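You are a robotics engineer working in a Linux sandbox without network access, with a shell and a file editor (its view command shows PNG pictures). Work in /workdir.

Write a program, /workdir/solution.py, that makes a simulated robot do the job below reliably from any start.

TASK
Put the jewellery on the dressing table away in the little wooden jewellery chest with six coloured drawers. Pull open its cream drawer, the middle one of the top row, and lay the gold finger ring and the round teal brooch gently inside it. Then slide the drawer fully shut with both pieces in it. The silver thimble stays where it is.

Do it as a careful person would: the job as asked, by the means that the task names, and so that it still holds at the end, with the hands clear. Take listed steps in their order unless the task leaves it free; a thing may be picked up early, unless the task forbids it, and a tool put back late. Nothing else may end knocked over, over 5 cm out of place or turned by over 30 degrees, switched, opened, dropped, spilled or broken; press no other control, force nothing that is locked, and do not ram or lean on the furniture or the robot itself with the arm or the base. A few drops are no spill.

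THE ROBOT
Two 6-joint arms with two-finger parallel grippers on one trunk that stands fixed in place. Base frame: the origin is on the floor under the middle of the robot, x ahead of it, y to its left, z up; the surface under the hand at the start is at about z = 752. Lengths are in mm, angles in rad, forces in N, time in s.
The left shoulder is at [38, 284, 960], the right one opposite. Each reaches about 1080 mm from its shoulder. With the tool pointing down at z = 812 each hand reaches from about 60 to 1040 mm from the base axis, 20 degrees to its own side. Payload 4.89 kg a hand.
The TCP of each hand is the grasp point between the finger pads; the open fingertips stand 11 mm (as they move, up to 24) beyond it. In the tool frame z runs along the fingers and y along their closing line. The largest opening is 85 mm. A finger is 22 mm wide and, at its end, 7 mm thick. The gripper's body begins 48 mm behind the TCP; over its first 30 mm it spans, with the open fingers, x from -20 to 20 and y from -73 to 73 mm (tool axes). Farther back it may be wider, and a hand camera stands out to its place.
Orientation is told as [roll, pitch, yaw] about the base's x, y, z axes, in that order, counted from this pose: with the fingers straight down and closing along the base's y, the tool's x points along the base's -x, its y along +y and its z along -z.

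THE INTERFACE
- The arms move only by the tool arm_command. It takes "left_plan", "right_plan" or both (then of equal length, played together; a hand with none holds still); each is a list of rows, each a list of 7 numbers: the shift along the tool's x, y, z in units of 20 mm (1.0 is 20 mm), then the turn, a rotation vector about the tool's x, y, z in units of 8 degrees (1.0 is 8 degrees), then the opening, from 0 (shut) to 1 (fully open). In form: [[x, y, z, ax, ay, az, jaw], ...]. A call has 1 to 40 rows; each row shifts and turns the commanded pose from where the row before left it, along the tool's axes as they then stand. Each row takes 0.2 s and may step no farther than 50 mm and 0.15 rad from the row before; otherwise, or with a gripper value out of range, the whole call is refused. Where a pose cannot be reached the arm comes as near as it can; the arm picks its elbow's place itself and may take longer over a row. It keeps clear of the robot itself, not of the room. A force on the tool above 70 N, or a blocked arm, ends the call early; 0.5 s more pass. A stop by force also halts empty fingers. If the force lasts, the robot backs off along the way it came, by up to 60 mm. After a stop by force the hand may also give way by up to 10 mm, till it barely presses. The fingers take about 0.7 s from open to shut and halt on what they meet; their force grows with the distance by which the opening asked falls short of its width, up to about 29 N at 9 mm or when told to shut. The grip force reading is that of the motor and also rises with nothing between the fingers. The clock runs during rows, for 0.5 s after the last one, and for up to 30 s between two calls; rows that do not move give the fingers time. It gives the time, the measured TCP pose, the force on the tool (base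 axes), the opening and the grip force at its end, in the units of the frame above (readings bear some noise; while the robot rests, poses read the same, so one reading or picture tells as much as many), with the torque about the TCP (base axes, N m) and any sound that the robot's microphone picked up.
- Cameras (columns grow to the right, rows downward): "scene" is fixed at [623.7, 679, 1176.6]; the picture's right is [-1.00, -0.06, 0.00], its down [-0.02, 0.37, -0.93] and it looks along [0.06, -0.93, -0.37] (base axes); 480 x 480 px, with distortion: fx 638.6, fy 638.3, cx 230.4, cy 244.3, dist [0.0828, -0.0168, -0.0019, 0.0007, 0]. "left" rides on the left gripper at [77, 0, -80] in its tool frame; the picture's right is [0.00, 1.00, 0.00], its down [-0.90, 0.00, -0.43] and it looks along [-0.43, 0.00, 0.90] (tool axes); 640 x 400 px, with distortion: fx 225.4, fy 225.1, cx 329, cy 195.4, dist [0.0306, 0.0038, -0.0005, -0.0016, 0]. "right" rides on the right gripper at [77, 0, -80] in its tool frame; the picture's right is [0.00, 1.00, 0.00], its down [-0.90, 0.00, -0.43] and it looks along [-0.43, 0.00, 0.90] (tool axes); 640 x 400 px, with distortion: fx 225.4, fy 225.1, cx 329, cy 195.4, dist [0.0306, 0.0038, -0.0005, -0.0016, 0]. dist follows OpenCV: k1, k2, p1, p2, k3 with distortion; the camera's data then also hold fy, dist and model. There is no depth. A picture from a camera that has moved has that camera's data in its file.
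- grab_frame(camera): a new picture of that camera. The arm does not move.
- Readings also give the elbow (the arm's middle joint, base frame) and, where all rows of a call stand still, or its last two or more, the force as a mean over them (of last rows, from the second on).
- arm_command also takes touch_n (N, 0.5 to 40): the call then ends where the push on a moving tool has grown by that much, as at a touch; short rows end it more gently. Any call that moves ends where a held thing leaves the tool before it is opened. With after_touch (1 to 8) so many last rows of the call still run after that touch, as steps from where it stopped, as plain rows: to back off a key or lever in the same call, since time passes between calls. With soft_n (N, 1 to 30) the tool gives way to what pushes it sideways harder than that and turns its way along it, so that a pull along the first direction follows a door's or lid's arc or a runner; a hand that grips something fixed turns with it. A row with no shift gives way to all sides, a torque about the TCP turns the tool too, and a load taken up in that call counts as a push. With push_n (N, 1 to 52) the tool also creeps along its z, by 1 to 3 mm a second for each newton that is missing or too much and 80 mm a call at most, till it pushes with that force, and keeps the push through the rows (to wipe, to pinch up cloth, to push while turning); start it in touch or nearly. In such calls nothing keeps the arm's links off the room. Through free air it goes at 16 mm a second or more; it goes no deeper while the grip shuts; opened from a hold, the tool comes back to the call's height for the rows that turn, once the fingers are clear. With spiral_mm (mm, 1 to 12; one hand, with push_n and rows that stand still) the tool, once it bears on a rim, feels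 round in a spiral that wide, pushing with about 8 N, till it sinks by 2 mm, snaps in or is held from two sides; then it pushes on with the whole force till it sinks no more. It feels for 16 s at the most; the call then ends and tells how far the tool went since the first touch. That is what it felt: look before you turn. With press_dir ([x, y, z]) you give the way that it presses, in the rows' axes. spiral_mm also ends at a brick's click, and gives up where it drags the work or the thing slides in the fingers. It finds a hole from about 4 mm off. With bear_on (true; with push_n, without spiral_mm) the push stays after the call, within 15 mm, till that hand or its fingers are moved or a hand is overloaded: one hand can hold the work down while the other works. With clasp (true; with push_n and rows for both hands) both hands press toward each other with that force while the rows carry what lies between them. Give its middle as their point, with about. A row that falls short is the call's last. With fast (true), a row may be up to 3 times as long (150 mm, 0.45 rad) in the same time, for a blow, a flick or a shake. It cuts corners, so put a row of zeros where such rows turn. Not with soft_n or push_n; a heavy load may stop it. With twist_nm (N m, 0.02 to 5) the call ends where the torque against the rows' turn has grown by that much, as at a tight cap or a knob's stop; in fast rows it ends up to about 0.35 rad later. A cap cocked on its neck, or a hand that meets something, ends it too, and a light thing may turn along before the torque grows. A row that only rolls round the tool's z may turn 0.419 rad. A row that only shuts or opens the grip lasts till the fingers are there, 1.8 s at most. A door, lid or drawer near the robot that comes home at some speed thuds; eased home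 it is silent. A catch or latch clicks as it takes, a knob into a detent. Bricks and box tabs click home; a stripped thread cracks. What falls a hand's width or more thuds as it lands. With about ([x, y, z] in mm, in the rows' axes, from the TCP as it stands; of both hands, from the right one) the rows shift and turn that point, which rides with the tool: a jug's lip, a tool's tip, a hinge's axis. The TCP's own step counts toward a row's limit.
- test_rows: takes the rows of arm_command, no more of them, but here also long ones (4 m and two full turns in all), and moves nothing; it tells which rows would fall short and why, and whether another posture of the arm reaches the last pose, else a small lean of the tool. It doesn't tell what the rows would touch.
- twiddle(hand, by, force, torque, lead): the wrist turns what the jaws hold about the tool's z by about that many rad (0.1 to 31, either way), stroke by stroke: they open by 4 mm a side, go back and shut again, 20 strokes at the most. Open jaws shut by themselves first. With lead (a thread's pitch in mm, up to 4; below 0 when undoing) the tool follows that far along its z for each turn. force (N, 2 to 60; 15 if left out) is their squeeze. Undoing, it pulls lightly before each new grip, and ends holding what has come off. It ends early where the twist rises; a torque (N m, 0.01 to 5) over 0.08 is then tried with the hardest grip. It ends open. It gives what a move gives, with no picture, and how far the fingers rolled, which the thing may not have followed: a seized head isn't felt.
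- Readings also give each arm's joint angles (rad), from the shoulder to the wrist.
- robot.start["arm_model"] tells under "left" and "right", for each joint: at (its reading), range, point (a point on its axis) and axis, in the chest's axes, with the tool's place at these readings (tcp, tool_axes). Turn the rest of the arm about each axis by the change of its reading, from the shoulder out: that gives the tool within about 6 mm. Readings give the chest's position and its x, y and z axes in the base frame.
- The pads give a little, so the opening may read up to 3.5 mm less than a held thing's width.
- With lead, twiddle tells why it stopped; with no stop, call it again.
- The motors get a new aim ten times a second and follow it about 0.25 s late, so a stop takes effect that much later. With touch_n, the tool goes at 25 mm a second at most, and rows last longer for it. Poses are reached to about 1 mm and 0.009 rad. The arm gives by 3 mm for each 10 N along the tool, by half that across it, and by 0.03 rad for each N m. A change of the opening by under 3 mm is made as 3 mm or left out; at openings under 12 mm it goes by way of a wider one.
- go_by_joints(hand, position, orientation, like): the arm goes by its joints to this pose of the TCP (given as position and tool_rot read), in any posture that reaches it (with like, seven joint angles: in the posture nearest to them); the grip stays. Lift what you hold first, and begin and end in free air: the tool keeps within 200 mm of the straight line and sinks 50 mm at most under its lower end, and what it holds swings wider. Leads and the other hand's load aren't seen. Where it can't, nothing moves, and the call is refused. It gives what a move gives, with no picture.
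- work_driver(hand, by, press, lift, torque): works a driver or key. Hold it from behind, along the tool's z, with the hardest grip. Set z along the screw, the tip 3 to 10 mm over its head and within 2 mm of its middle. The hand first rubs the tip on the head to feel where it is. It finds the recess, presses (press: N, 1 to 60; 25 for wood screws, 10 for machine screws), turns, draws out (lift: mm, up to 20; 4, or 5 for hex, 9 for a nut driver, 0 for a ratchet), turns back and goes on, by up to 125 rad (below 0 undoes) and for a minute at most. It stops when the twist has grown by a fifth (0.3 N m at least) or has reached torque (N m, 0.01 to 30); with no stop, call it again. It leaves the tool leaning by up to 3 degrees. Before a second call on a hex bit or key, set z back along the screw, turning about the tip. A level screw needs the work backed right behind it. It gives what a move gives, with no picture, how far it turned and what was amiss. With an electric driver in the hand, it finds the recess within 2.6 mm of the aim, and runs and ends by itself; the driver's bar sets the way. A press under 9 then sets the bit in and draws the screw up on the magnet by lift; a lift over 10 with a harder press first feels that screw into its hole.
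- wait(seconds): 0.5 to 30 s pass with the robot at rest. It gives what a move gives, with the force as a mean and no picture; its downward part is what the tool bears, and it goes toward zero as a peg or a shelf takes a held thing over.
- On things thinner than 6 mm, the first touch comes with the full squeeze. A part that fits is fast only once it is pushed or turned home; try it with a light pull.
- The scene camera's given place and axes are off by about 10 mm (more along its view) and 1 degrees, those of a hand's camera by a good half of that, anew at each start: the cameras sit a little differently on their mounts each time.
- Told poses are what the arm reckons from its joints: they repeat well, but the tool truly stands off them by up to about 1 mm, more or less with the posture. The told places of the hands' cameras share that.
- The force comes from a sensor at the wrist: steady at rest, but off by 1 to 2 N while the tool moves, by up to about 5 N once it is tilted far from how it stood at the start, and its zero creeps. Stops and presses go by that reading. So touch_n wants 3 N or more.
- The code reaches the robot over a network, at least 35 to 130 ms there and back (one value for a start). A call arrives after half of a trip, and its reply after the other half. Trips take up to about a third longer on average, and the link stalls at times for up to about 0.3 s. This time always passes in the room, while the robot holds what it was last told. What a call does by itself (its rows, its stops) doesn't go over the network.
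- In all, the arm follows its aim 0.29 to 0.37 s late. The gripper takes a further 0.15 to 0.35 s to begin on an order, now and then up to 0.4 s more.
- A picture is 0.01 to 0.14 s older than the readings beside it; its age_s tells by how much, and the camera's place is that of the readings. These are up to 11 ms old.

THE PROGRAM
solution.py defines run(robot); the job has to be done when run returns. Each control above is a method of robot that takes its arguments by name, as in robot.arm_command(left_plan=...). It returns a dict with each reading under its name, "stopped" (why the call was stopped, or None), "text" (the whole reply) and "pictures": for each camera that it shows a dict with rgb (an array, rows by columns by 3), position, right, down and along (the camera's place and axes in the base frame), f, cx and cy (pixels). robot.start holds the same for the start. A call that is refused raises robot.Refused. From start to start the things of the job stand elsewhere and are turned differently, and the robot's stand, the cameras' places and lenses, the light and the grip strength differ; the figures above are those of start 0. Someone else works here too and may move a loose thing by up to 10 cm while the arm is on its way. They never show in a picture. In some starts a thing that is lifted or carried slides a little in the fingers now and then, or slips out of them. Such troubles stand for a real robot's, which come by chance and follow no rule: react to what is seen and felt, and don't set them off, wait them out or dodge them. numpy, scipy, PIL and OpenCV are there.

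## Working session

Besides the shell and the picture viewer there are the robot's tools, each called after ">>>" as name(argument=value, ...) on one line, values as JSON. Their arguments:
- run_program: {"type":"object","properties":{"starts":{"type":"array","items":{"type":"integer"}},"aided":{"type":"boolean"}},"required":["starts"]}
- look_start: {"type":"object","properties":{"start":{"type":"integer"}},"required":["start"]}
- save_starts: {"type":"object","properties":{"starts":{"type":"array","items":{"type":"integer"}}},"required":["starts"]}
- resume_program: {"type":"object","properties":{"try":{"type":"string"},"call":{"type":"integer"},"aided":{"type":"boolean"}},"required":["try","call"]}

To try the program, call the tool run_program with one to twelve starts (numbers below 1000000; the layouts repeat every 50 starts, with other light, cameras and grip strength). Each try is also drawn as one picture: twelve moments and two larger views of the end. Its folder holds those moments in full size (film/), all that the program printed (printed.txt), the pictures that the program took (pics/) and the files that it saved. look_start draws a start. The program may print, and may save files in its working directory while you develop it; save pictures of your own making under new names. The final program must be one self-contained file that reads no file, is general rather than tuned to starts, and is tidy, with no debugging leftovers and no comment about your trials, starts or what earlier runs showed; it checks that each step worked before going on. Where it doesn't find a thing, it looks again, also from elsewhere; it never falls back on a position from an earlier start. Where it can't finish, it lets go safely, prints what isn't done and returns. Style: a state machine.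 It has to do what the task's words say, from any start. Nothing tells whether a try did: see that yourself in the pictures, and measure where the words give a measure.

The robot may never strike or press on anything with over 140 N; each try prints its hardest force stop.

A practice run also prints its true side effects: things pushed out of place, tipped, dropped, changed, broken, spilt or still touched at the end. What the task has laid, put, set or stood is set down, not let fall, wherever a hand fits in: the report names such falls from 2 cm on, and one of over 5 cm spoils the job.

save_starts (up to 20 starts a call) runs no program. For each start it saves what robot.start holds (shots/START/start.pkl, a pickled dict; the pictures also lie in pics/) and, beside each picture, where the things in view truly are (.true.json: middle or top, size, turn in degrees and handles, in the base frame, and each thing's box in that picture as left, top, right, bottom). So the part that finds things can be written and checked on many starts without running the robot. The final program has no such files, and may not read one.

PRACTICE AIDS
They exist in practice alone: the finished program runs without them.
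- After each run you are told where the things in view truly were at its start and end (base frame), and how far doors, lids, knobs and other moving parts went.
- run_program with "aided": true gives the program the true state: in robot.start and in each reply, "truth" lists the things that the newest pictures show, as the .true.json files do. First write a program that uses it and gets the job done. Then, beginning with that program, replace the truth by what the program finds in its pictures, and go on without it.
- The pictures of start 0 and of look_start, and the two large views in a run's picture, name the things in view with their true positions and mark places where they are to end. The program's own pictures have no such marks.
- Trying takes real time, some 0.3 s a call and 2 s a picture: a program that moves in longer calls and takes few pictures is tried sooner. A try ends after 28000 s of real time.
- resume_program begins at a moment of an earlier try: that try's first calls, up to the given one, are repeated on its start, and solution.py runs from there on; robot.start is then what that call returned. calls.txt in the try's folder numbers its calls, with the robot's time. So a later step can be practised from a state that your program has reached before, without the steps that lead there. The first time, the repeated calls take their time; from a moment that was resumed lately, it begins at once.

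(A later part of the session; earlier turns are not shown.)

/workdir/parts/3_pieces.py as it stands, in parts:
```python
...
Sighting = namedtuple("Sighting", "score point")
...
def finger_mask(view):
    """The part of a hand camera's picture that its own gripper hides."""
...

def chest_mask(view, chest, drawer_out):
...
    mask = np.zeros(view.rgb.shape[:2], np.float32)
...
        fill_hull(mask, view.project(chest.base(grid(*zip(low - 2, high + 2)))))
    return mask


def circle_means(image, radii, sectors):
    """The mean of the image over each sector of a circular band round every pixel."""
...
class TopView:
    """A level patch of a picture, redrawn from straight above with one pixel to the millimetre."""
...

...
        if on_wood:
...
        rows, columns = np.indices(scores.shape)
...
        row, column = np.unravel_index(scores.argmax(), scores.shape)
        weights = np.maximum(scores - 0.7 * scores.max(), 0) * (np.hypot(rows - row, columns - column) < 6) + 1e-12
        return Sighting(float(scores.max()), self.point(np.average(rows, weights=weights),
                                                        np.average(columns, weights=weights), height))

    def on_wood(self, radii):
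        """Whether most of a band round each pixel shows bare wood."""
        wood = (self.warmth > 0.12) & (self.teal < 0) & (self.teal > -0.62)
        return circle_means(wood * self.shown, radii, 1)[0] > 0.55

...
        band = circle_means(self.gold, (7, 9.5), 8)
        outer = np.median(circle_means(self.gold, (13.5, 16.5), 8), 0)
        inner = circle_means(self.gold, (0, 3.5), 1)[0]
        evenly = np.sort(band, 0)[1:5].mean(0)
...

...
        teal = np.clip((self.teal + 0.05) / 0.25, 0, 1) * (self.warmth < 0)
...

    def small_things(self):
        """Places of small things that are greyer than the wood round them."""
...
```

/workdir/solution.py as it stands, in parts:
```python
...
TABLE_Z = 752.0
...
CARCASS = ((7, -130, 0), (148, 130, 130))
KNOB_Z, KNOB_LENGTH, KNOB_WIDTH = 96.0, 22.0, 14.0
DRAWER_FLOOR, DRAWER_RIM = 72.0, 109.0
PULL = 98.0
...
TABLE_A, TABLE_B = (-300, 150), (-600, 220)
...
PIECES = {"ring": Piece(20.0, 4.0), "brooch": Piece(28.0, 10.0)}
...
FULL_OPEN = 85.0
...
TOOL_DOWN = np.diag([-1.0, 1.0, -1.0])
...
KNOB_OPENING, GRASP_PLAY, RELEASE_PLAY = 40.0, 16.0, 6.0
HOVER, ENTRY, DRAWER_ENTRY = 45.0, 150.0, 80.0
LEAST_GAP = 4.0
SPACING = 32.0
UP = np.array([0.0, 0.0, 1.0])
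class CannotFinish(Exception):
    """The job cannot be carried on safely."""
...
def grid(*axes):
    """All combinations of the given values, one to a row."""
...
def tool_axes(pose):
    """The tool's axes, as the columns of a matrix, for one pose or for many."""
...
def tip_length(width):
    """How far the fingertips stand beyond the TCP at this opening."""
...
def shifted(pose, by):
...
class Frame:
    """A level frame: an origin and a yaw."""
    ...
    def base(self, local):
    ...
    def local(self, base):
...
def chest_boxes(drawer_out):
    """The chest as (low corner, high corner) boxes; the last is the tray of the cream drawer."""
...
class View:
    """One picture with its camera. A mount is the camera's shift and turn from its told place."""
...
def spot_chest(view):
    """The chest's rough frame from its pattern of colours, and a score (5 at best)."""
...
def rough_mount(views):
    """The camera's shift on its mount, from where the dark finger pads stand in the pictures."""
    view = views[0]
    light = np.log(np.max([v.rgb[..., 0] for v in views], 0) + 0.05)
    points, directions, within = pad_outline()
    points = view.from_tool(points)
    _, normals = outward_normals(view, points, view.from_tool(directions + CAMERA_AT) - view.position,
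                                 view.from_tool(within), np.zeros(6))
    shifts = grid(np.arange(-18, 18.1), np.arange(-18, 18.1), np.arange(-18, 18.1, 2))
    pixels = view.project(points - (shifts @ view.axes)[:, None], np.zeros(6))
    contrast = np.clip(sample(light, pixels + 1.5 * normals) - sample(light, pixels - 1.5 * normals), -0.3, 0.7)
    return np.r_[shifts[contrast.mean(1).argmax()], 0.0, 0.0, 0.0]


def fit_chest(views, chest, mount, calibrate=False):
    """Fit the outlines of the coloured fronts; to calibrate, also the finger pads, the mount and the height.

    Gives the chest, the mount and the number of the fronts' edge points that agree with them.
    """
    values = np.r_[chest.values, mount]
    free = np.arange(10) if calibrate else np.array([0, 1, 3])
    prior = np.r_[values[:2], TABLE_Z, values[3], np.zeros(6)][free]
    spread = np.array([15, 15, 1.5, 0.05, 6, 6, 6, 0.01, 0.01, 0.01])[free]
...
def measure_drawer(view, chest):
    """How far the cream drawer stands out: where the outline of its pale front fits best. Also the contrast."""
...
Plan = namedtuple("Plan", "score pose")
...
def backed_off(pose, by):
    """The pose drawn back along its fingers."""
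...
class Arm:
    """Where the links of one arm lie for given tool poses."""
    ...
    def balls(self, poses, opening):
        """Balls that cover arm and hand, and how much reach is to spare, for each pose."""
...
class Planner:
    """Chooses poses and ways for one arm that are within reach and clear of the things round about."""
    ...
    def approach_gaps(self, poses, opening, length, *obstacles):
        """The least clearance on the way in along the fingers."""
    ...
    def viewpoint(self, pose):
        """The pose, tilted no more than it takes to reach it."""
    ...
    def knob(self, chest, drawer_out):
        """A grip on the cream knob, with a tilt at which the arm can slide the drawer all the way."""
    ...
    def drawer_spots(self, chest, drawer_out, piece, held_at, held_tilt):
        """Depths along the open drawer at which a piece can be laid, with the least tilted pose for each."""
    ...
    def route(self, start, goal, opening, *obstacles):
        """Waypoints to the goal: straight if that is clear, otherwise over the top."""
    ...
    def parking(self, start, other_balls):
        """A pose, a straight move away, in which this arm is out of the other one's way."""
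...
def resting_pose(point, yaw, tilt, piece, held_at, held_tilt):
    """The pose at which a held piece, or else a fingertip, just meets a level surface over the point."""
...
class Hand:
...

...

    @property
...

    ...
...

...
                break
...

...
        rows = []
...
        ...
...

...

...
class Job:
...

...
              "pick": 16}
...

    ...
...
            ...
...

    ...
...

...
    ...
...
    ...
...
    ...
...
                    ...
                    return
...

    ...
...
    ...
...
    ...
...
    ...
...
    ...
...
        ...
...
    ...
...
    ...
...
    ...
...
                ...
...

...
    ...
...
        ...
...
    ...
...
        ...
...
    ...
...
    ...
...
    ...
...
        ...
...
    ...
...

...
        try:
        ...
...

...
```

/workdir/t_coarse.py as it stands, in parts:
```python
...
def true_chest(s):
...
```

```bash
cd /workdir; cat > parts/5_job.py <<'E'
# ---------------------------------------------------------------- moving

class Hand:
    """One hand: its moves, its grip and its camera."""

    def __init__(self, robot, name):
        self.robot, self.name, self.arm = robot, name, Arm(robot.start, name)
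        self.reading, self.jaw, self.mount = robot.start, 1.0, np.zeros(6)

    @property
    def pose(self):
        _, pitch, yaw = self.reading[self.name + "_tool_rot"]
        return np.r_[self.reading[self.name + "_position"], yaw, -pitch]

    @property
    def width(self):
        return float(self.reading[self.name + "_grip_width"])

    def command(self, rows, **options):
        """Play the rows. Gives the reason if they were cut short."""
        for first in range(0, len(rows), 40):
            plan = [[float(value) for value in row] + [self.jaw] for row in rows[first:first + 40]]
            self.reading = self.robot.arm_command(**{self.name + "_plan": plan}, **options)
            if self.reading["stopped"]:
                break
        return self.reading["stopped"]

    def move(self, goal, step=30.0, **options):
        """Go straight to a pose by rows of about this length; long rows ease in and out."""
        start = self.pose
        count = int(np.ceil(max(np.linalg.norm((goal - start)[:3]) / step, abs(goal - start)[3:].sum() / 0.09, 1)))
        parts = np.arange(1, count + 1) / count
        if step > 5:
            parts = parts * parts * (3 - 2 * parts)
        position = start[:3]
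        axes = Rotation.from_euler("xyz", self.reading[self.name + "_tool_rot"]).as_matrix() @ TOOL_DOWN
        rows = []
        for pose in start + parts[:, None] * (goal - start):
            turn = Rotation.from_matrix(axes.T @ tool_axes(pose)).as_rotvec()
            rows.append(np.r_[(pose[:3] - position) @ axes / 20, turn / np.radians(8)])
            position, axes = pose[:3], tool_axes(pose)
        return self.command(rows, **options)

    def settle(self, goal):
        """Take out what is left of the way to a pose. Tells whether the hand is there."""
        for _ in range(3):
            if np.linalg.norm((goal - self.pose)[:3]) < 0.8 or self.move(goal, 10):
                break
        return np.linalg.norm((goal - self.pose)[:3]) < 2.5

    def grip(self, opening):
        self.jaw = float(np.clip(opening / FULL_OPEN, 0, 1))
        self.command([np.zeros(6)])

    def holds(self, width):
        return width - 4.5 < self.width < width + 5.0

    def look(self):
        return View(self.robot.grab_frame(camera=self.name)["pictures"][self.name], self.mount, self.width)


# ---------------------------------------------------------------- the job

class Job:
    """A state machine: each state is a method that returns the next state, or None at the end."""

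    VISITS = {"find_chest": 1, "take_posts": 1, "calibrate": 3, "search": 12, "open_drawer": 7, "shut_drawer": 7,
              "pick": 16}
    SURE = {"ring": 0.06, "brooch": 0.2}
    VIEWPOINTS = [(-120, -110, 175, 0, 0), (-120, -270, 175, 0, 0), (-190, 30, 175, 0, 0), (-170, -180, 130, 0, 0.4),
                  (-130, -110, 175, 0.9, 0), (-170, -400, 200, 0, 0), (-60, -170, 190, -0.5, 0),
                  (-150, 70, 175, -0.8, 0)]

    def __init__(self, robot):
        self.robot = robot
        self.hands = [Hand(robot, name) for name in ("left", "right")]
        self.hand = self.planner = self.chest = None
        self.drawer_out = 0.0
        self.on_table = {}      # piece -> where it lies, in the base frame
        self.in_drawer = {}     # piece -> how far behind the drawer's face it lies
        self.others = []        # other small things on the table
        self.mistaken = []      # places that looked like a piece from afar only
        self.piece = None       # the piece being dealt with
        self.to_aside = False   # whether it is only to be moved out of the drawer's way
        self.held = None        # while a piece is held: its place in the tool frame and the tilt it was taken at
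        self.visits = Counter()

    def run(self):
        state = self.find_chest
        while state:
            self.visits[state.__name__] += 1
            if self.visits[state.__name__] > self.VISITS.get(state.__name__, 80):
                raise CannotFinish(f"the step '{state.__name__}' keeps failing")
            state = state()

    # -- helpers

    def obstacles(self, drawer_out=None, but=None):
        """The chest and the small things on the table, as (frame, boxes) pairs."""
        found = [(self.chest, chest_boxes(self.drawer_out if drawer_out is None else drawer_out))]
        small = [(point, 10, 22) for point in self.others]
        small += [(point, PIECES[name].width / 2, PIECES[name].height)
                  for name, point in self.on_table.items() if name != but]
        for point, radius, height in small:
            found.append((Frame(*point[:2], self.chest.origin[2], self.chest.yaw),
                          np.array([[(-radius, -radius, 0), (radius, radius, height)]], float)))
        return found

    def travel(self, goal, step=30.0):
        """Go to a pose by a clear way. Tells whether the hand got there."""
        for pose in self.planner.route(self.hand.pose, goal, self.hand.width, *self.obstacles(but=self.piece)):
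            if self.hand.move(pose, step):
                return False
        return np.linalg.norm((goal - self.hand.pose)[:3]) < 8

    def look_from(self, a, b, z, yaw=0.0, tilt=0.0):
        """A picture with open jaws from a pose in the chest's frame, or from here if that pose is not clear."""
        pose = self.planner.viewpoint(self.chest.pose(a, b, z, yaw, tilt))
        if self.planner.gaps(pose, FULL_OPEN, *self.obstacles())[0] > LEAST_GAP:
            self.travel(pose)
            if self.hand.width < FULL_OPEN - 3:
                self.hand.grip(FULL_OPEN)
        return self.hand.look()

    def follow_chest(self, view):
        """Bring the chest's place up to date from a picture. Tells whether the picture showed it."""
        chest, _, agreeing = fit_chest([view], self.chest, self.hand.mount)
        if agreeing < 60:
            rough, score = spot_chest(view)
            if score > 1.5:
                moved, _, count = fit_chest([view], Frame(*rough.origin[:2], self.chest.origin[2], rough.yaw),
                                            self.hand.mount)
                if count > agreeing + 10:
                    chest, agreeing = moved, count
        if agreeing >= 30:
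            self.chest = chest
        return agreeing >= 30

    def check_drawer(self):
        """Look at the chest, from more than one place if need be, and note how far the drawer stands out."""
        for spot in ((-60, 0, 185, 0, 0.1), (-110, 0, 185, 0, 0.2), (-170, -40, 240, 0, 0)):
            view = self.look_from(*spot)
            if self.follow_chest(view):
                out, contrast = measure_drawer(view, self.chest)
                if contrast > 0.15:
                    self.drawer_out = out
                    return
        raise CannotFinish("the chest's drawer cannot be made out")

    def table_view(self, view, a_range=TABLE_A, b_range=TABLE_B):
        hidden = np.maximum(finger_mask(view), chest_mask(view, self.chest, self.drawer_out))
        return TopView(view, self.planner.room, a_range, b_range, 2.0, hidden)

    def note_others(self, top):
        for point in top.small_things():
            self.others = [known for known in self.others if np.linalg.norm(known - point) > 25] + [point]
        self.others = [point for point in self.others
                       if all(np.linalg.norm(point - place) > 20 for place in self.on_table.values())]

    def look_in_drawer(self, names):
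        """Look into the open drawer and note which of these pieces lie there."""
        for spot in ((-5, 0, 175), (-45, 0, 165), (-25, -35, 175, 0.5)):
            view = self.look_from(*spot)
            self.follow_chest(view)
            top = TopView(view, self.chest, (6 - self.drawer_out, 25), (-38, 39), DRAWER_FLOOR + 2,
                          np.maximum(finger_mask(view), chest_mask(view, self.chest, None)))
            for name in names:
                seen = top.find(name, on_wood=False)
                if seen.score > self.SURE[name]:
                    self.in_drawer[name] = self.chest.local(seen.point)[0] + self.drawer_out
            names = [name for name in names if name not in self.in_drawer]
            if not names:
                return

    def plan_grasp(self, name, drawer_out=None):
        return self.planner.grasp(self.on_table[name], PIECES[name], *self.obstacles(drawer_out, but=name))

    def slide_drawer(self, to):
        """Take the knob, slide the drawer to stand out so far, let go and look at the result."""
        hand = self.hand
        if self.travel(backed_off(self.planner.knob(self.chest, self.drawer_out).pose, 55)):
            if self.follow_chest(hand.look()):
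                grip = self.planner.knob(self.chest, self.drawer_out).pose
                hand.grip(KNOB_OPENING)
                if self.travel(backed_off(grip, 32), 15) and hand.settle(backed_off(grip, 32)):
                    hand.move(grip, 4, touch_n=5)
                    if np.linalg.norm((hand.pose - grip)[:3]) < 5:
                        hand.grip(0)
                        if hand.holds(KNOB_WIDTH):
                            self.guide_drawer(to)
                        hand.grip(KNOB_OPENING)
                    hand.move(backed_off(hand.pose, 45), 15)
        self.check_drawer()

    def guide_drawer(self, to):
        """Move the held knob along the runner, slowly over the last stretch."""
        start, inward = self.hand.pose, self.chest.axes[:, 0]
        way = self.drawer_out - to
        if abs(way) > 20:
            self.hand.move(shifted(start, inward * (way - 12 * np.sign(way))), 5, soft_n=5)
        left = way - (self.hand.pose - start)[:3] @ inward
        self.hand.move(shifted(self.hand.pose, inward * left), 1.5, soft_n=5)
        self.drawer_out = max(self.drawer_out - (self.hand.pose - start)[:3] @ inward, 0.0)

    def set_down(self, pose):
        """Lower the held piece till it rests, let go and withdraw. Tells whether it was let go in place."""
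        hand, width = self.hand, PIECES[self.piece].width
        above = hand.pose
        hand.move(shifted(pose, UP * 8), 4, touch_n=4)
        if hand.holds(width) and hand.pose[2] < pose[2] + 12:
            hand.move(shifted(pose, UP * -3), 0.8, touch_n=3)
        placed = hand.holds(width) and hand.pose[2] < pose[2] + 9
        if placed:
            hand.grip(hand.width + RELEASE_PLAY)
            self.held = None
        hand.move(above, 10)
        return placed

    # -- states

    def find_chest(self):
        """Lift both hands clear, then find the chest by its colours, turning the hands to look where needed."""
        for hand in self.hands:
            hand.move(np.r_[hand.pose[:2], max(hand.pose[2], TABLE_Z + 335), hand.pose[3:]])
        hint, score = spot_chest(View(self.robot.grab_frame(camera="scene")["pictures"]["scene"]))
        best = Plan(min(score, 2.5), hint)
        for sweep in (None, 0.0, -0.6, 0.6):
            for hand in self.hands:
                if sweep is not None:
                    toward = best.pose.origin - hand.pose[:3] if best.score > 1.5 else [1, 0]
                    hand.move(np.r_[hand.pose[:3], np.clip(np.arctan2(toward[1], toward[0]) + sweep, -1.3, 1.3), 0])
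                view = hand.look()
                view.mount = rough_mount([view])
                chest, score = spot_chest(view)
                best = max(best, Plan(score, chest), key=lambda plan: plan.score)
                if best.score > 2.7:
                    break
            if best.score > 2.7:
                break
        if best.score < 2.0:
            raise CannotFinish("the jewellery chest was not found")
        self.chest = Frame(*best.pose.origin[:2], TABLE_Z, best.pose.yaw)
        return self.take_posts

    def take_posts(self):
        """Choose the arm that has the most room for the job, and park the other one."""
        chest = self.chest
        over_table = [chest.pose(a, b, z) for a, b, z in grid([-210, -70], [-330, -40], [25, 250])]

        def room_for(hand):
            planner = Planner(hand.arm, chest)
            spots = planner.drawer_spots(chest, PULL, PIECES["ring"], np.array([0, 0, tip_length(20)]), 0.0)
            table = planner.gaps([planner.viewpoint(pose) for pose in over_table], 40).min()
            return min(planner.knob(chest, 0).score, 70) + min(table, 30) + 1.5 * len(spots)

        self.hand, idle = sorted(self.hands, key=room_for, reverse=True)
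        self.planner = Planner(self.hand.arm, chest)
        poses = [self.planner.viewpoint(pose) for pose in over_table + [chest.pose(-130, 0, 180, 0, 0.4)]]
        poses += [self.planner.knob(chest, out).pose for out in (0, PULL)] + [self.hand.pose]
        swept = self.hand.arm.balls(poses, FULL_OPEN)[0].reshape(-1, 4)
        idle.move(Planner(idle.arm, chest).parking(idle.pose, swept))
        return self.calibrate

    def calibrate(self):
        """Fix the chest's place and the camera's mount from several sides."""
        views = [self.look_from(-170, -90, 270)]
        views[0].mount = rough_mount(views)
        rough, score = spot_chest(views[0])
        if score > 2.0:
            self.chest = self.planner.room = Frame(*rough.origin[:2], TABLE_Z, rough.yaw)
        views += [self.look_from(*spot) for spot in ((-130, 0, 150, 0, 0.45), (-130, 30, 190, -0.5, 0.1),
                                                     (-130, -120, 175, 0.7, 0.1))]
        chest, mount, agreeing = fit_chest(views, self.chest, rough_mount(views), calibrate=True)
        if agreeing < 200:
            return self.calibrate
        self.chest = self.planner.room = chest
        self.hand.mount = mount
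        return self.search

    def search(self):
        """Look for the pieces whose place is not known: on the table, and in the drawer if it is open."""
        def missing():
            return [name for name in PIECES if name not in self.on_table and name not in self.in_drawer]

        for count, spot in enumerate(self.VIEWPOINTS):
            top = self.table_view(self.look_from(*spot))
            for name in missing():
                seen = top.find(name, self.mistaken)
                if seen.score > self.SURE[name]:
                    self.on_table[name] = np.r_[seen.point[:2], self.chest.origin[2]]
            self.note_others(top)
            if missing() and count == 1 and self.drawer_out > 40:
                self.look_in_drawer(missing())
            if not missing():
                return self.decide
        if self.drawer_out > 40 and not self.visits["shut_to_search"]:
            self.visits["shut_to_search"] += 1
            return self.shut_drawer
        raise CannotFinish("not found: the " + " and the ".join(missing()))

    def decide(self):
        """Choose the next step from what is known."""
        waiting = [name for name in PIECES if name not in self.in_drawer]
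        self.piece = None
        if not waiting:
            return self.shut_drawer if self.drawer_out > 1.5 else self.finish
        if any(name not in self.on_table for name in waiting):
            return self.search
        if self.drawer_out > PULL - 6:
            if self.plan_grasp(waiting[0]).score < LEAST_GAP:
                return self.shut_drawer
            self.piece, self.to_aside = waiting[0], False
            return self.pick
        for name in waiting:
            if self.plan_grasp(name, PULL).score < 2 * LEAST_GAP:
                self.piece, self.to_aside = name, True
                return self.pick
        return self.open_drawer

    def open_drawer(self):
        self.slide_drawer(PULL)
        return self.decide

    def shut_drawer(self):
        self.slide_drawer(-2.0)
        return self.decide

    def pick(self):
        """Look at the piece from close by, feel for the table beside it, grip it and lift it."""
        hand, name, piece = self.hand, self.piece, PIECES[self.piece]
        gap, grasp = self.plan_grasp(name)
        if gap < LEAST_GAP:
            raise CannotFinish(f"the hand cannot get at the {name}")
        opening, expected = piece.width + GRASP_PLAY, self.on_table[name]
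        hand.grip(opening)
        if not self.travel(backed_off(grasp, HOVER)):
            return self.decide

        a, b, _ = self.planner.room.local(expected).round()
        top = self.table_view(hand.look(), (a - 130, a + 130), (b - 130, b + 130))
        seen = top.find(name)
        if seen.score < self.SURE[name]:
            self.mistaken.append(self.on_table.pop(name))
            return self.decide
        point = self.on_table[name] = np.r_[seen.point[:2], expected[2]]
        self.note_others(top)
        grasp = shifted(grasp, point - expected)
        if (np.linalg.norm(point - expected) > 12
                or self.planner.approach_gaps(grasp, opening, HOVER, *self.obstacles(but=name))[0] < LEAST_GAP / 2):
            return self.decide

        hand.move(backed_off(grasp, 20), 10)
        hand.settle(backed_off(grasp, 20))
        hand.move(shifted(grasp, UP * 6), 4, touch_n=4)
        touched = hand.pose[2] < grasp[2] + 8 and hand.move(shifted(grasp, UP * -5), 1.2, touch_n=3)
        level = hand.pose[2] - grasp[2]
        if touched and level < 3:
            hand.move(shifted(hand.pose, UP * (tip_length(piece.width) - tip_length(opening))), 2)
            hand.grip(0)
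            if hand.holds(piece.width):
                held_at = (point + UP * level - hand.pose[:3]) @ tool_axes(hand.pose) * [1, 0, 1]
                self.held = held_at, hand.pose[4]
                del self.on_table[name]
            else:
                hand.grip(opening)
        hand.move(backed_off(hand.pose, HOVER), 8)
        if not self.held:
            return self.decide
        return self.set_aside if self.to_aside else self.lay_in

    def set_aside(self):
        """Lay the held piece on a free part of the table, where it can be reached with the drawer open."""
        hand, piece, room = self.hand, PIECES[self.piece], self.planner.room
        if not hand.holds(piece.width):
            return self.lost
        points = room.base(grid(np.arange(-165, -74, 15), np.arange(-300, -119, 15), [0]))
        poses = np.array([resting_pose(point, room.yaw, self.held[1], piece, *self.held) for point in points])
        gaps = self.planner.approach_gaps(poses, piece.width + GRASP_PLAY, ENTRY, *self.obstacles(PULL))
        best = np.argmax(np.minimum(gaps, 40) - 0.05 * np.linalg.norm(points - hand.pose[:3], axis=1))
        if gaps[best] < LEAST_GAP:
            raise CannotFinish(f"there is no free place to lay the {self.piece} aside")
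        if self.travel(backed_off(poses[best], HOVER), 18) and hand.holds(piece.width) and self.set_down(poses[best]):
            self.on_table[self.piece] = points[best]
            return self.decide
        return self.retry_or_lost(self.set_aside)

    def drawer_spot(self):
        """Where to lay the held piece: the first one deep enough to leave room, the second apart from it."""
        spots = self.planner.drawer_spots(self.chest, self.drawer_out, PIECES[self.piece], *self.held)
        if not spots:
            raise CannotFinish("the hand cannot reach into the drawer")
        taken = np.array(list(self.in_drawer.values())) - self.drawer_out
        if len(taken):
            a = max(spots, key=lambda a: min(abs(a - taken).min(), SPACING) - 5 * abs(spots[a][4]) - 0.01 * a)
        else:
            a = min(spots, key=lambda a: abs(a - min(spots) - SPACING - 4))
        return spots[a]

    def lay_in(self):
        """Carry the piece over the drawer, aim by a fresh picture and lay it on the drawer's floor."""
        hand, name, width = self.hand, self.piece, PIECES[self.piece].width
        if not (hand.holds(width) and self.travel(backed_off(self.drawer_spot(), DRAWER_ENTRY), 18)):
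            return self.retry_or_lost(self.lay_in)
        before = self.chest
        self.follow_chest(hand.look())
        pose = self.drawer_spot()
        if np.linalg.norm(self.chest.origin - before.origin) > 10:
            return self.retry_or_lost(self.lay_in)
        above = backed_off(pose, 62)
        hand.move(above, 10)
        if not (hand.settle(above) and hand.holds(width) and self.set_down(pose)):
            return self.retry_or_lost(self.lay_in)
        self.look_in_drawer([name])
        return self.decide

    def retry_or_lost(self, state):
        if not self.hand.holds(PIECES[self.piece].width):
            return self.lost
        self.visits["retry"] += 1
        if self.visits["retry"] > 5:
            raise CannotFinish(f"the {self.piece} cannot be set down")
        return state

    def lost(self):
        """The piece has left the fingers: let it come to rest, then look for it."""
        print(f"The {self.piece} slipped out of the fingers; looking for it.")
        self.held, self.mistaken = None, []
        self.hand.move(backed_off(self.hand.pose, 20), 10)
        return self.decide

    def finish(self):
        self.look_from(-170, -90, 260)
        print("Done: the ring and the brooch are in the cream drawer, and it is shut.")

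    def give_up(self, reason):
        """Lay down what is held, draw the hand back and tell what is left undone."""
        try:
            if self.held:
                self.visits["retry"] = 0
                self.set_aside()
            elif self.hand and self.hand.jaw == 0:
                self.hand.grip(KNOB_OPENING)
            if self.hand and not self.held:
                self.look_from(-170, -90, 260)
        except (CannotFinish, self.robot.Refused):
            print("The hand could not be drawn back.")
        undone = [f"the {name} is not in the drawer" for name in PIECES if name not in self.in_drawer]
        undone += ["the drawer is not shut"] * int(self.drawer_out > 1.5)
        print(f"Not finished, as {reason}: " + "; ".join(undone) + ".")


def run(robot):
    job = Job(robot)
    try:
        job.run()
    except (CannotFinish, robot.Refused) as trouble:
        job.give_up(trouble)
E
python3 - <<'E'
s=open('parts/3_pieces.py').read()
s=s.replace('''def chest_mask(view, chest, drawer_out):
    mask = np.zeros(view.rgb.shape[:2], np.float32)
    for low, high in chest_boxes(drawer_out):
''','''def chest_mask(view, chest, drawer_out):
    """The part of a picture that the chest hides; with None, what its top hides of the drawer's floor."""
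    mask = np.zeros(view.rgb.shape[:2], np.float32)
    top = np.array([[(*CARCASS[0][:2], CARCASS[1][2]), CARCASS[1]]], float)
    for low, high in top if drawer_out is None else chest_boxes(drawer_out):
''')
i=s.index('    def best(self'); j=s.index('    def on_wood')
s=s[:i]+'''    def find(self, name, ignored=(), on_wood=True):
        """The place that looks most like the piece, leaving out the ignored places."""
        scores, height = (self.ring_scores(), 0.0) if name == "ring" else (self.brooch_scores(), 4.0)
        scores *= circle_means(self.shown, (0, 11), 1)[0] > 0.85
        if on_wood:
            scores *= self.on_wood(PIECES[name].width / 2 + np.array([4, 10]))
        rows, columns = np.indices(scores.shape)
        for point in ignored:
            row, column, _ = self.frame.local(point) - self.corner
            scores[np.hypot(rows - row, columns - column) < 12] = 0
        row, column = np.unravel_index(scores.argmax(), scores.shape)
        weights = np.maximum(scores - 0.7 * scores.max(), 0) * (np.hypot(rows - row, columns - column) < 6) + 1e-12
        return Sighting(float(scores.max()), self.point(np.average(rows, weights=weights),
                                                        np.average(columns, weights=weights), height))

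'''+s[j:]
s=s.replace('''    def ring(self):
        """The best match for a band that is more golden than the wood within and round it."""''','''    def ring_scores(self):
        """How much more golden a band of the ring's size is than what lies within and round it."""''')
s=s.replace("return self.best(np.minimum(evenly - outer, 1.5 * (band.mean(0) - inner)) * self.on_wood((14, 20)))","return np.minimum(evenly - outer, 1.5 * (band.mean(0) - inner))")
s=s.replace('''    def brooch(self):
        """The best match for a teal disc with no teal round it."""''','''    def brooch_scores(self):
        """How well a teal disc with no teal round it fits."""''')
s=s.replace('''        scores = circle_means(teal, (0, 10), 1)[0] - 2 * circle_means(teal, (15, 19), 1)[0]
        return self.best(scores * self.on_wood((18, 24)), 4.0)''','''        return circle_means(teal, (0, 10), 1)[0] - 2 * circle_means(teal, (15, 19), 1)[0]''')
open('parts/3_pieces.py','w').write(s)
E
cat > debug_part.py <<'E'


# ---- development logging
import pickle as _pk
_LOG = open('dbg.txt', 'w', buffering=1); _VIEWS = []; _J = {}
def _p(*a): print(*a, file=_LOG)
def _r(x, n=1): return np.round(np.asarray(x, float), n).tolist()
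def _wrap(owner, name, after):
    f = owner[name] if isinstance(owner, dict) else getattr(owner, name)
    def g(*a, **k):
        r = f(*a, **k); after(r, *a, **k); return r
    g.__name__ = name
    owner.__setitem__(name, g) if isinstance(owner, dict) else setattr(owner, name, g)
def _cmd(r, h, rows, **o):
    j = _J['j']; p = h.pose; L = h.reading; _J['n'] = _J.get('n', 0) + 1
    loc = _r([*j.chest.local(p[:3]), np.degrees(p[3] - j.chest.yaw), np.degrees(p[4])]) if j.chest else _r(p)
    snd = [l for l in L['text'].split('\n') if 'sound' in l or 'heard' in l]
    _p('   mv', h.name[0], L['clock'], len(rows), o or '', loc, 'F', L[h.name + '_ft_force'], 'w', h.width, ('STOP ' + r[:150]) if r and 'changed by as much' not in r else ('touch' if r else ''), *snd)
def _look(v, h):
    j = _J['j']; _VIEWS.append(dict(pic={k: x for k, x in v.picture.items()}, mount=h.mount.copy(), opening=v.opening, state=_J.get('s'), chest=j.chest.values.copy() if j.chest else None, out=j.drawer_out, piece=j.piece))
    _p('  look', len(_VIEWS) - 1)
_wrap(Hand, 'command', _cmd); _wrap(Hand, 'look', _look)
_G = globals()
_wrap(_G, 'spot_chest', lambda r, v: _p('  spot', r[0] and _r(r[0].values, 2), _r(r[1])))
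_wrap(_G, 'fit_chest', lambda r, *a, **k: _p('  fit', _r(r[0].origin), _r(np.degrees(r[0].yaw)), r[2], *([_r(r[1][:3]), _r(np.degrees(r[1][3:]), 2)] if k else [])))
_wrap(_G, 'measure_drawer', lambda r, *a: _p('  drawer', _r(r, 2)))
_wrap(TopView, 'find', lambda r, t, n, *a, **k: _p('  find', n, _r(r.score, 3), _r(r.point), _r(_J['j'].chest.local(r.point))))
_wrap(TopView, 'small_things', lambda r, t: _p('  small', [_r(p[:2], 0) for p in r]))
def _state(name):
    f = getattr(Job, name)
    def g(self):
        _J['s'] = name; _p('STATE', name, self.piece or '', 'call', _J.get('n', 0) + len(_VIEWS) + 1); return f(self)
    g.__name__ = name; setattr(Job, name, g)
for _n in 'find_chest take_posts calibrate search open_drawer shut_drawer pick set_aside lay_in lost finish'.split(): _state(_n)
_wrap(Job, '__init__', lambda r, j, robot: _J.__setitem__('j', j))
_run = run
def run(robot):
    try: _run(robot)
    finally: _pk.dump(_VIEWS, open('views.pkl', 'wb'))
E
cat > build.sh <<'E'
#!/bin/bash
cd /workdir; cat parts/*.py > solution.py; [ "$1" = final ] || cat debug_part.py >> solution.py; python3 -m py_compile solution.py && wc -l solution.py
E
chmod +x build.sh; ./build.sh
```

```text
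1121 solution.py
```

>>> run_program(starts=[23])

```text
start 23: the program ran to its end; ended at 176 s after 115 calls; force stops 0; side effects: brooch tipped; picture: runs/006_start23/film.png
truly, at the start (base frame, mm): trinket chest cream drawer middle [834.0, 120.0, 839.0], slid to 0.0 (shut 0.0, open 100.0); finger ring middle [664.0, -53.0, 754.0], turned 151.0 degrees; trinket chest cream drawer floor top [842.0, 120.0, 824.0], turned -90.0 degrees; brooch middle [687.0, -164.0, 757.0], turned 139.0 degrees; thimble middle [632.0, -200.0, 762.0], turned -90.0 degrees; table mirror glass middle [868.0, -270.0, 932.0], turned to 0.0 degrees (shut 0.0, open 60.0); dressing table right drawer middle [723.0, -225.0, 650.0], slid to 0.0 (shut 0.0, open 289.0); trinket chest pink drawer middle [834.0, 35.0, 839.0], slid to 0.0 (shut 0.0, open 100.0); right wardrobe door middle [427.0, 610.0, 1140.0], turned to 0.0 degrees (shut 0.0, open 108.0); table mirror middle [868.0, -271.0, 842.0], turned -105.0 degrees; perfume bottle middle [908.0, -100.0, 802.0], turned -90.0 degrees; trinket chest teal drawer middle [834.0, 205.0, 839.0], slid to 0.0 (shut 0.0, open 100.0); trinket chest green drawer middle [834.0, 35.0, 777.0], slid to 0.0 (shut 0.0, open 100.0)
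truly, at the end (base frame, mm): trinket chest cream drawer middle [834.0, 121.0, 839.0], slid to 0.0 (shut 0.0, open 100.0); finger ring middle [847.0, 121.0, 826.0], turned 160.0 degrees; brooch middle [685.0, -135.0, 757.0], turned 162.0 degrees; trinket chest pink drawer middle [833.0, 36.0, 839.0], slid to 0.0 (shut 0.0, open 100.0); trinket chest green drawer middle [833.0, 36.0, 777.0], slid to 0.0 (shut 0.0, open 100.0); trinket chest teal drawer middle [834.0, 205.0, 839.0], slid to 0.0 (shut 0.0, open 100.0); trinket chest blue drawer middle [834.0, 121.0, 777.0], slid to 0.0 (shut 0.0, open 100.0); trinket chest middle [862.0, 120.0, 817.0], turned -90.0 degrees; thimble middle [632.0, -200.0, 762.0], turned -90.0 degrees; trinket chest yellow drawer middle [834.0, 205.0, 777.0], slid to 0.0 (shut 0.0, open 100.0); dressing table left drawer middle [723.0, 105.0, 650.0], slid to 0.0 (shut 0.0, open 289.0); perfume bottle middle [908.0, -100.0, 802.0], turned -90.0 degrees; table mirror glass middle [868.0, -270.0, 932.0], turned to 0.0 degrees (shut 0.0, open 60.0); right wardrobe door middle [427.0, 610.0, 1140.0], turned to 0.0 degrees (shut 0.0, open 108.0)
truly, parts that move: trinket chest cream drawer slides from 0 (shut) to 100 (open) mm: 0 at the start, 0 to 97.9 on the way, 0 at the end; table mirror glass turns from 0 (shut) to 60 (open) degrees: 0 at the start, 0 to 0 on the way, 0 at the end; dressing table right drawer slides from 0 (shut) to 289 (open) mm: 0 at the start, 0 to 0 on the way, 0 at the end; trinket chest pink drawer slides from 0 (shut) to 100 (open) mm: 0 at the start, 0 to 0 on the way, 0 at the end; right wardrobe door turns from 0 (shut) to 108 (open) degrees: 0 at the start, 0 to 0 on the way, 0 at the end; trinket chest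 teal drawer slides from 0 (shut) to 100 (open) mm: 0 at the start, 0 to 0 on the way, 0 at the end; trinket chest green drawer slides from 0 (shut) to 100 (open) mm: 0 at the start, 0 to 0 on the way, 0 at the end; trinket chest blue drawer slides from 0 (shut) to 100 (open) mm: 0 at the start, 0 to 0 on the way, 0 at the end
The brooch slipped out of the fingers; looking for it.
Not finished, as not found: the brooch: the brooch is not in the drawer.
```

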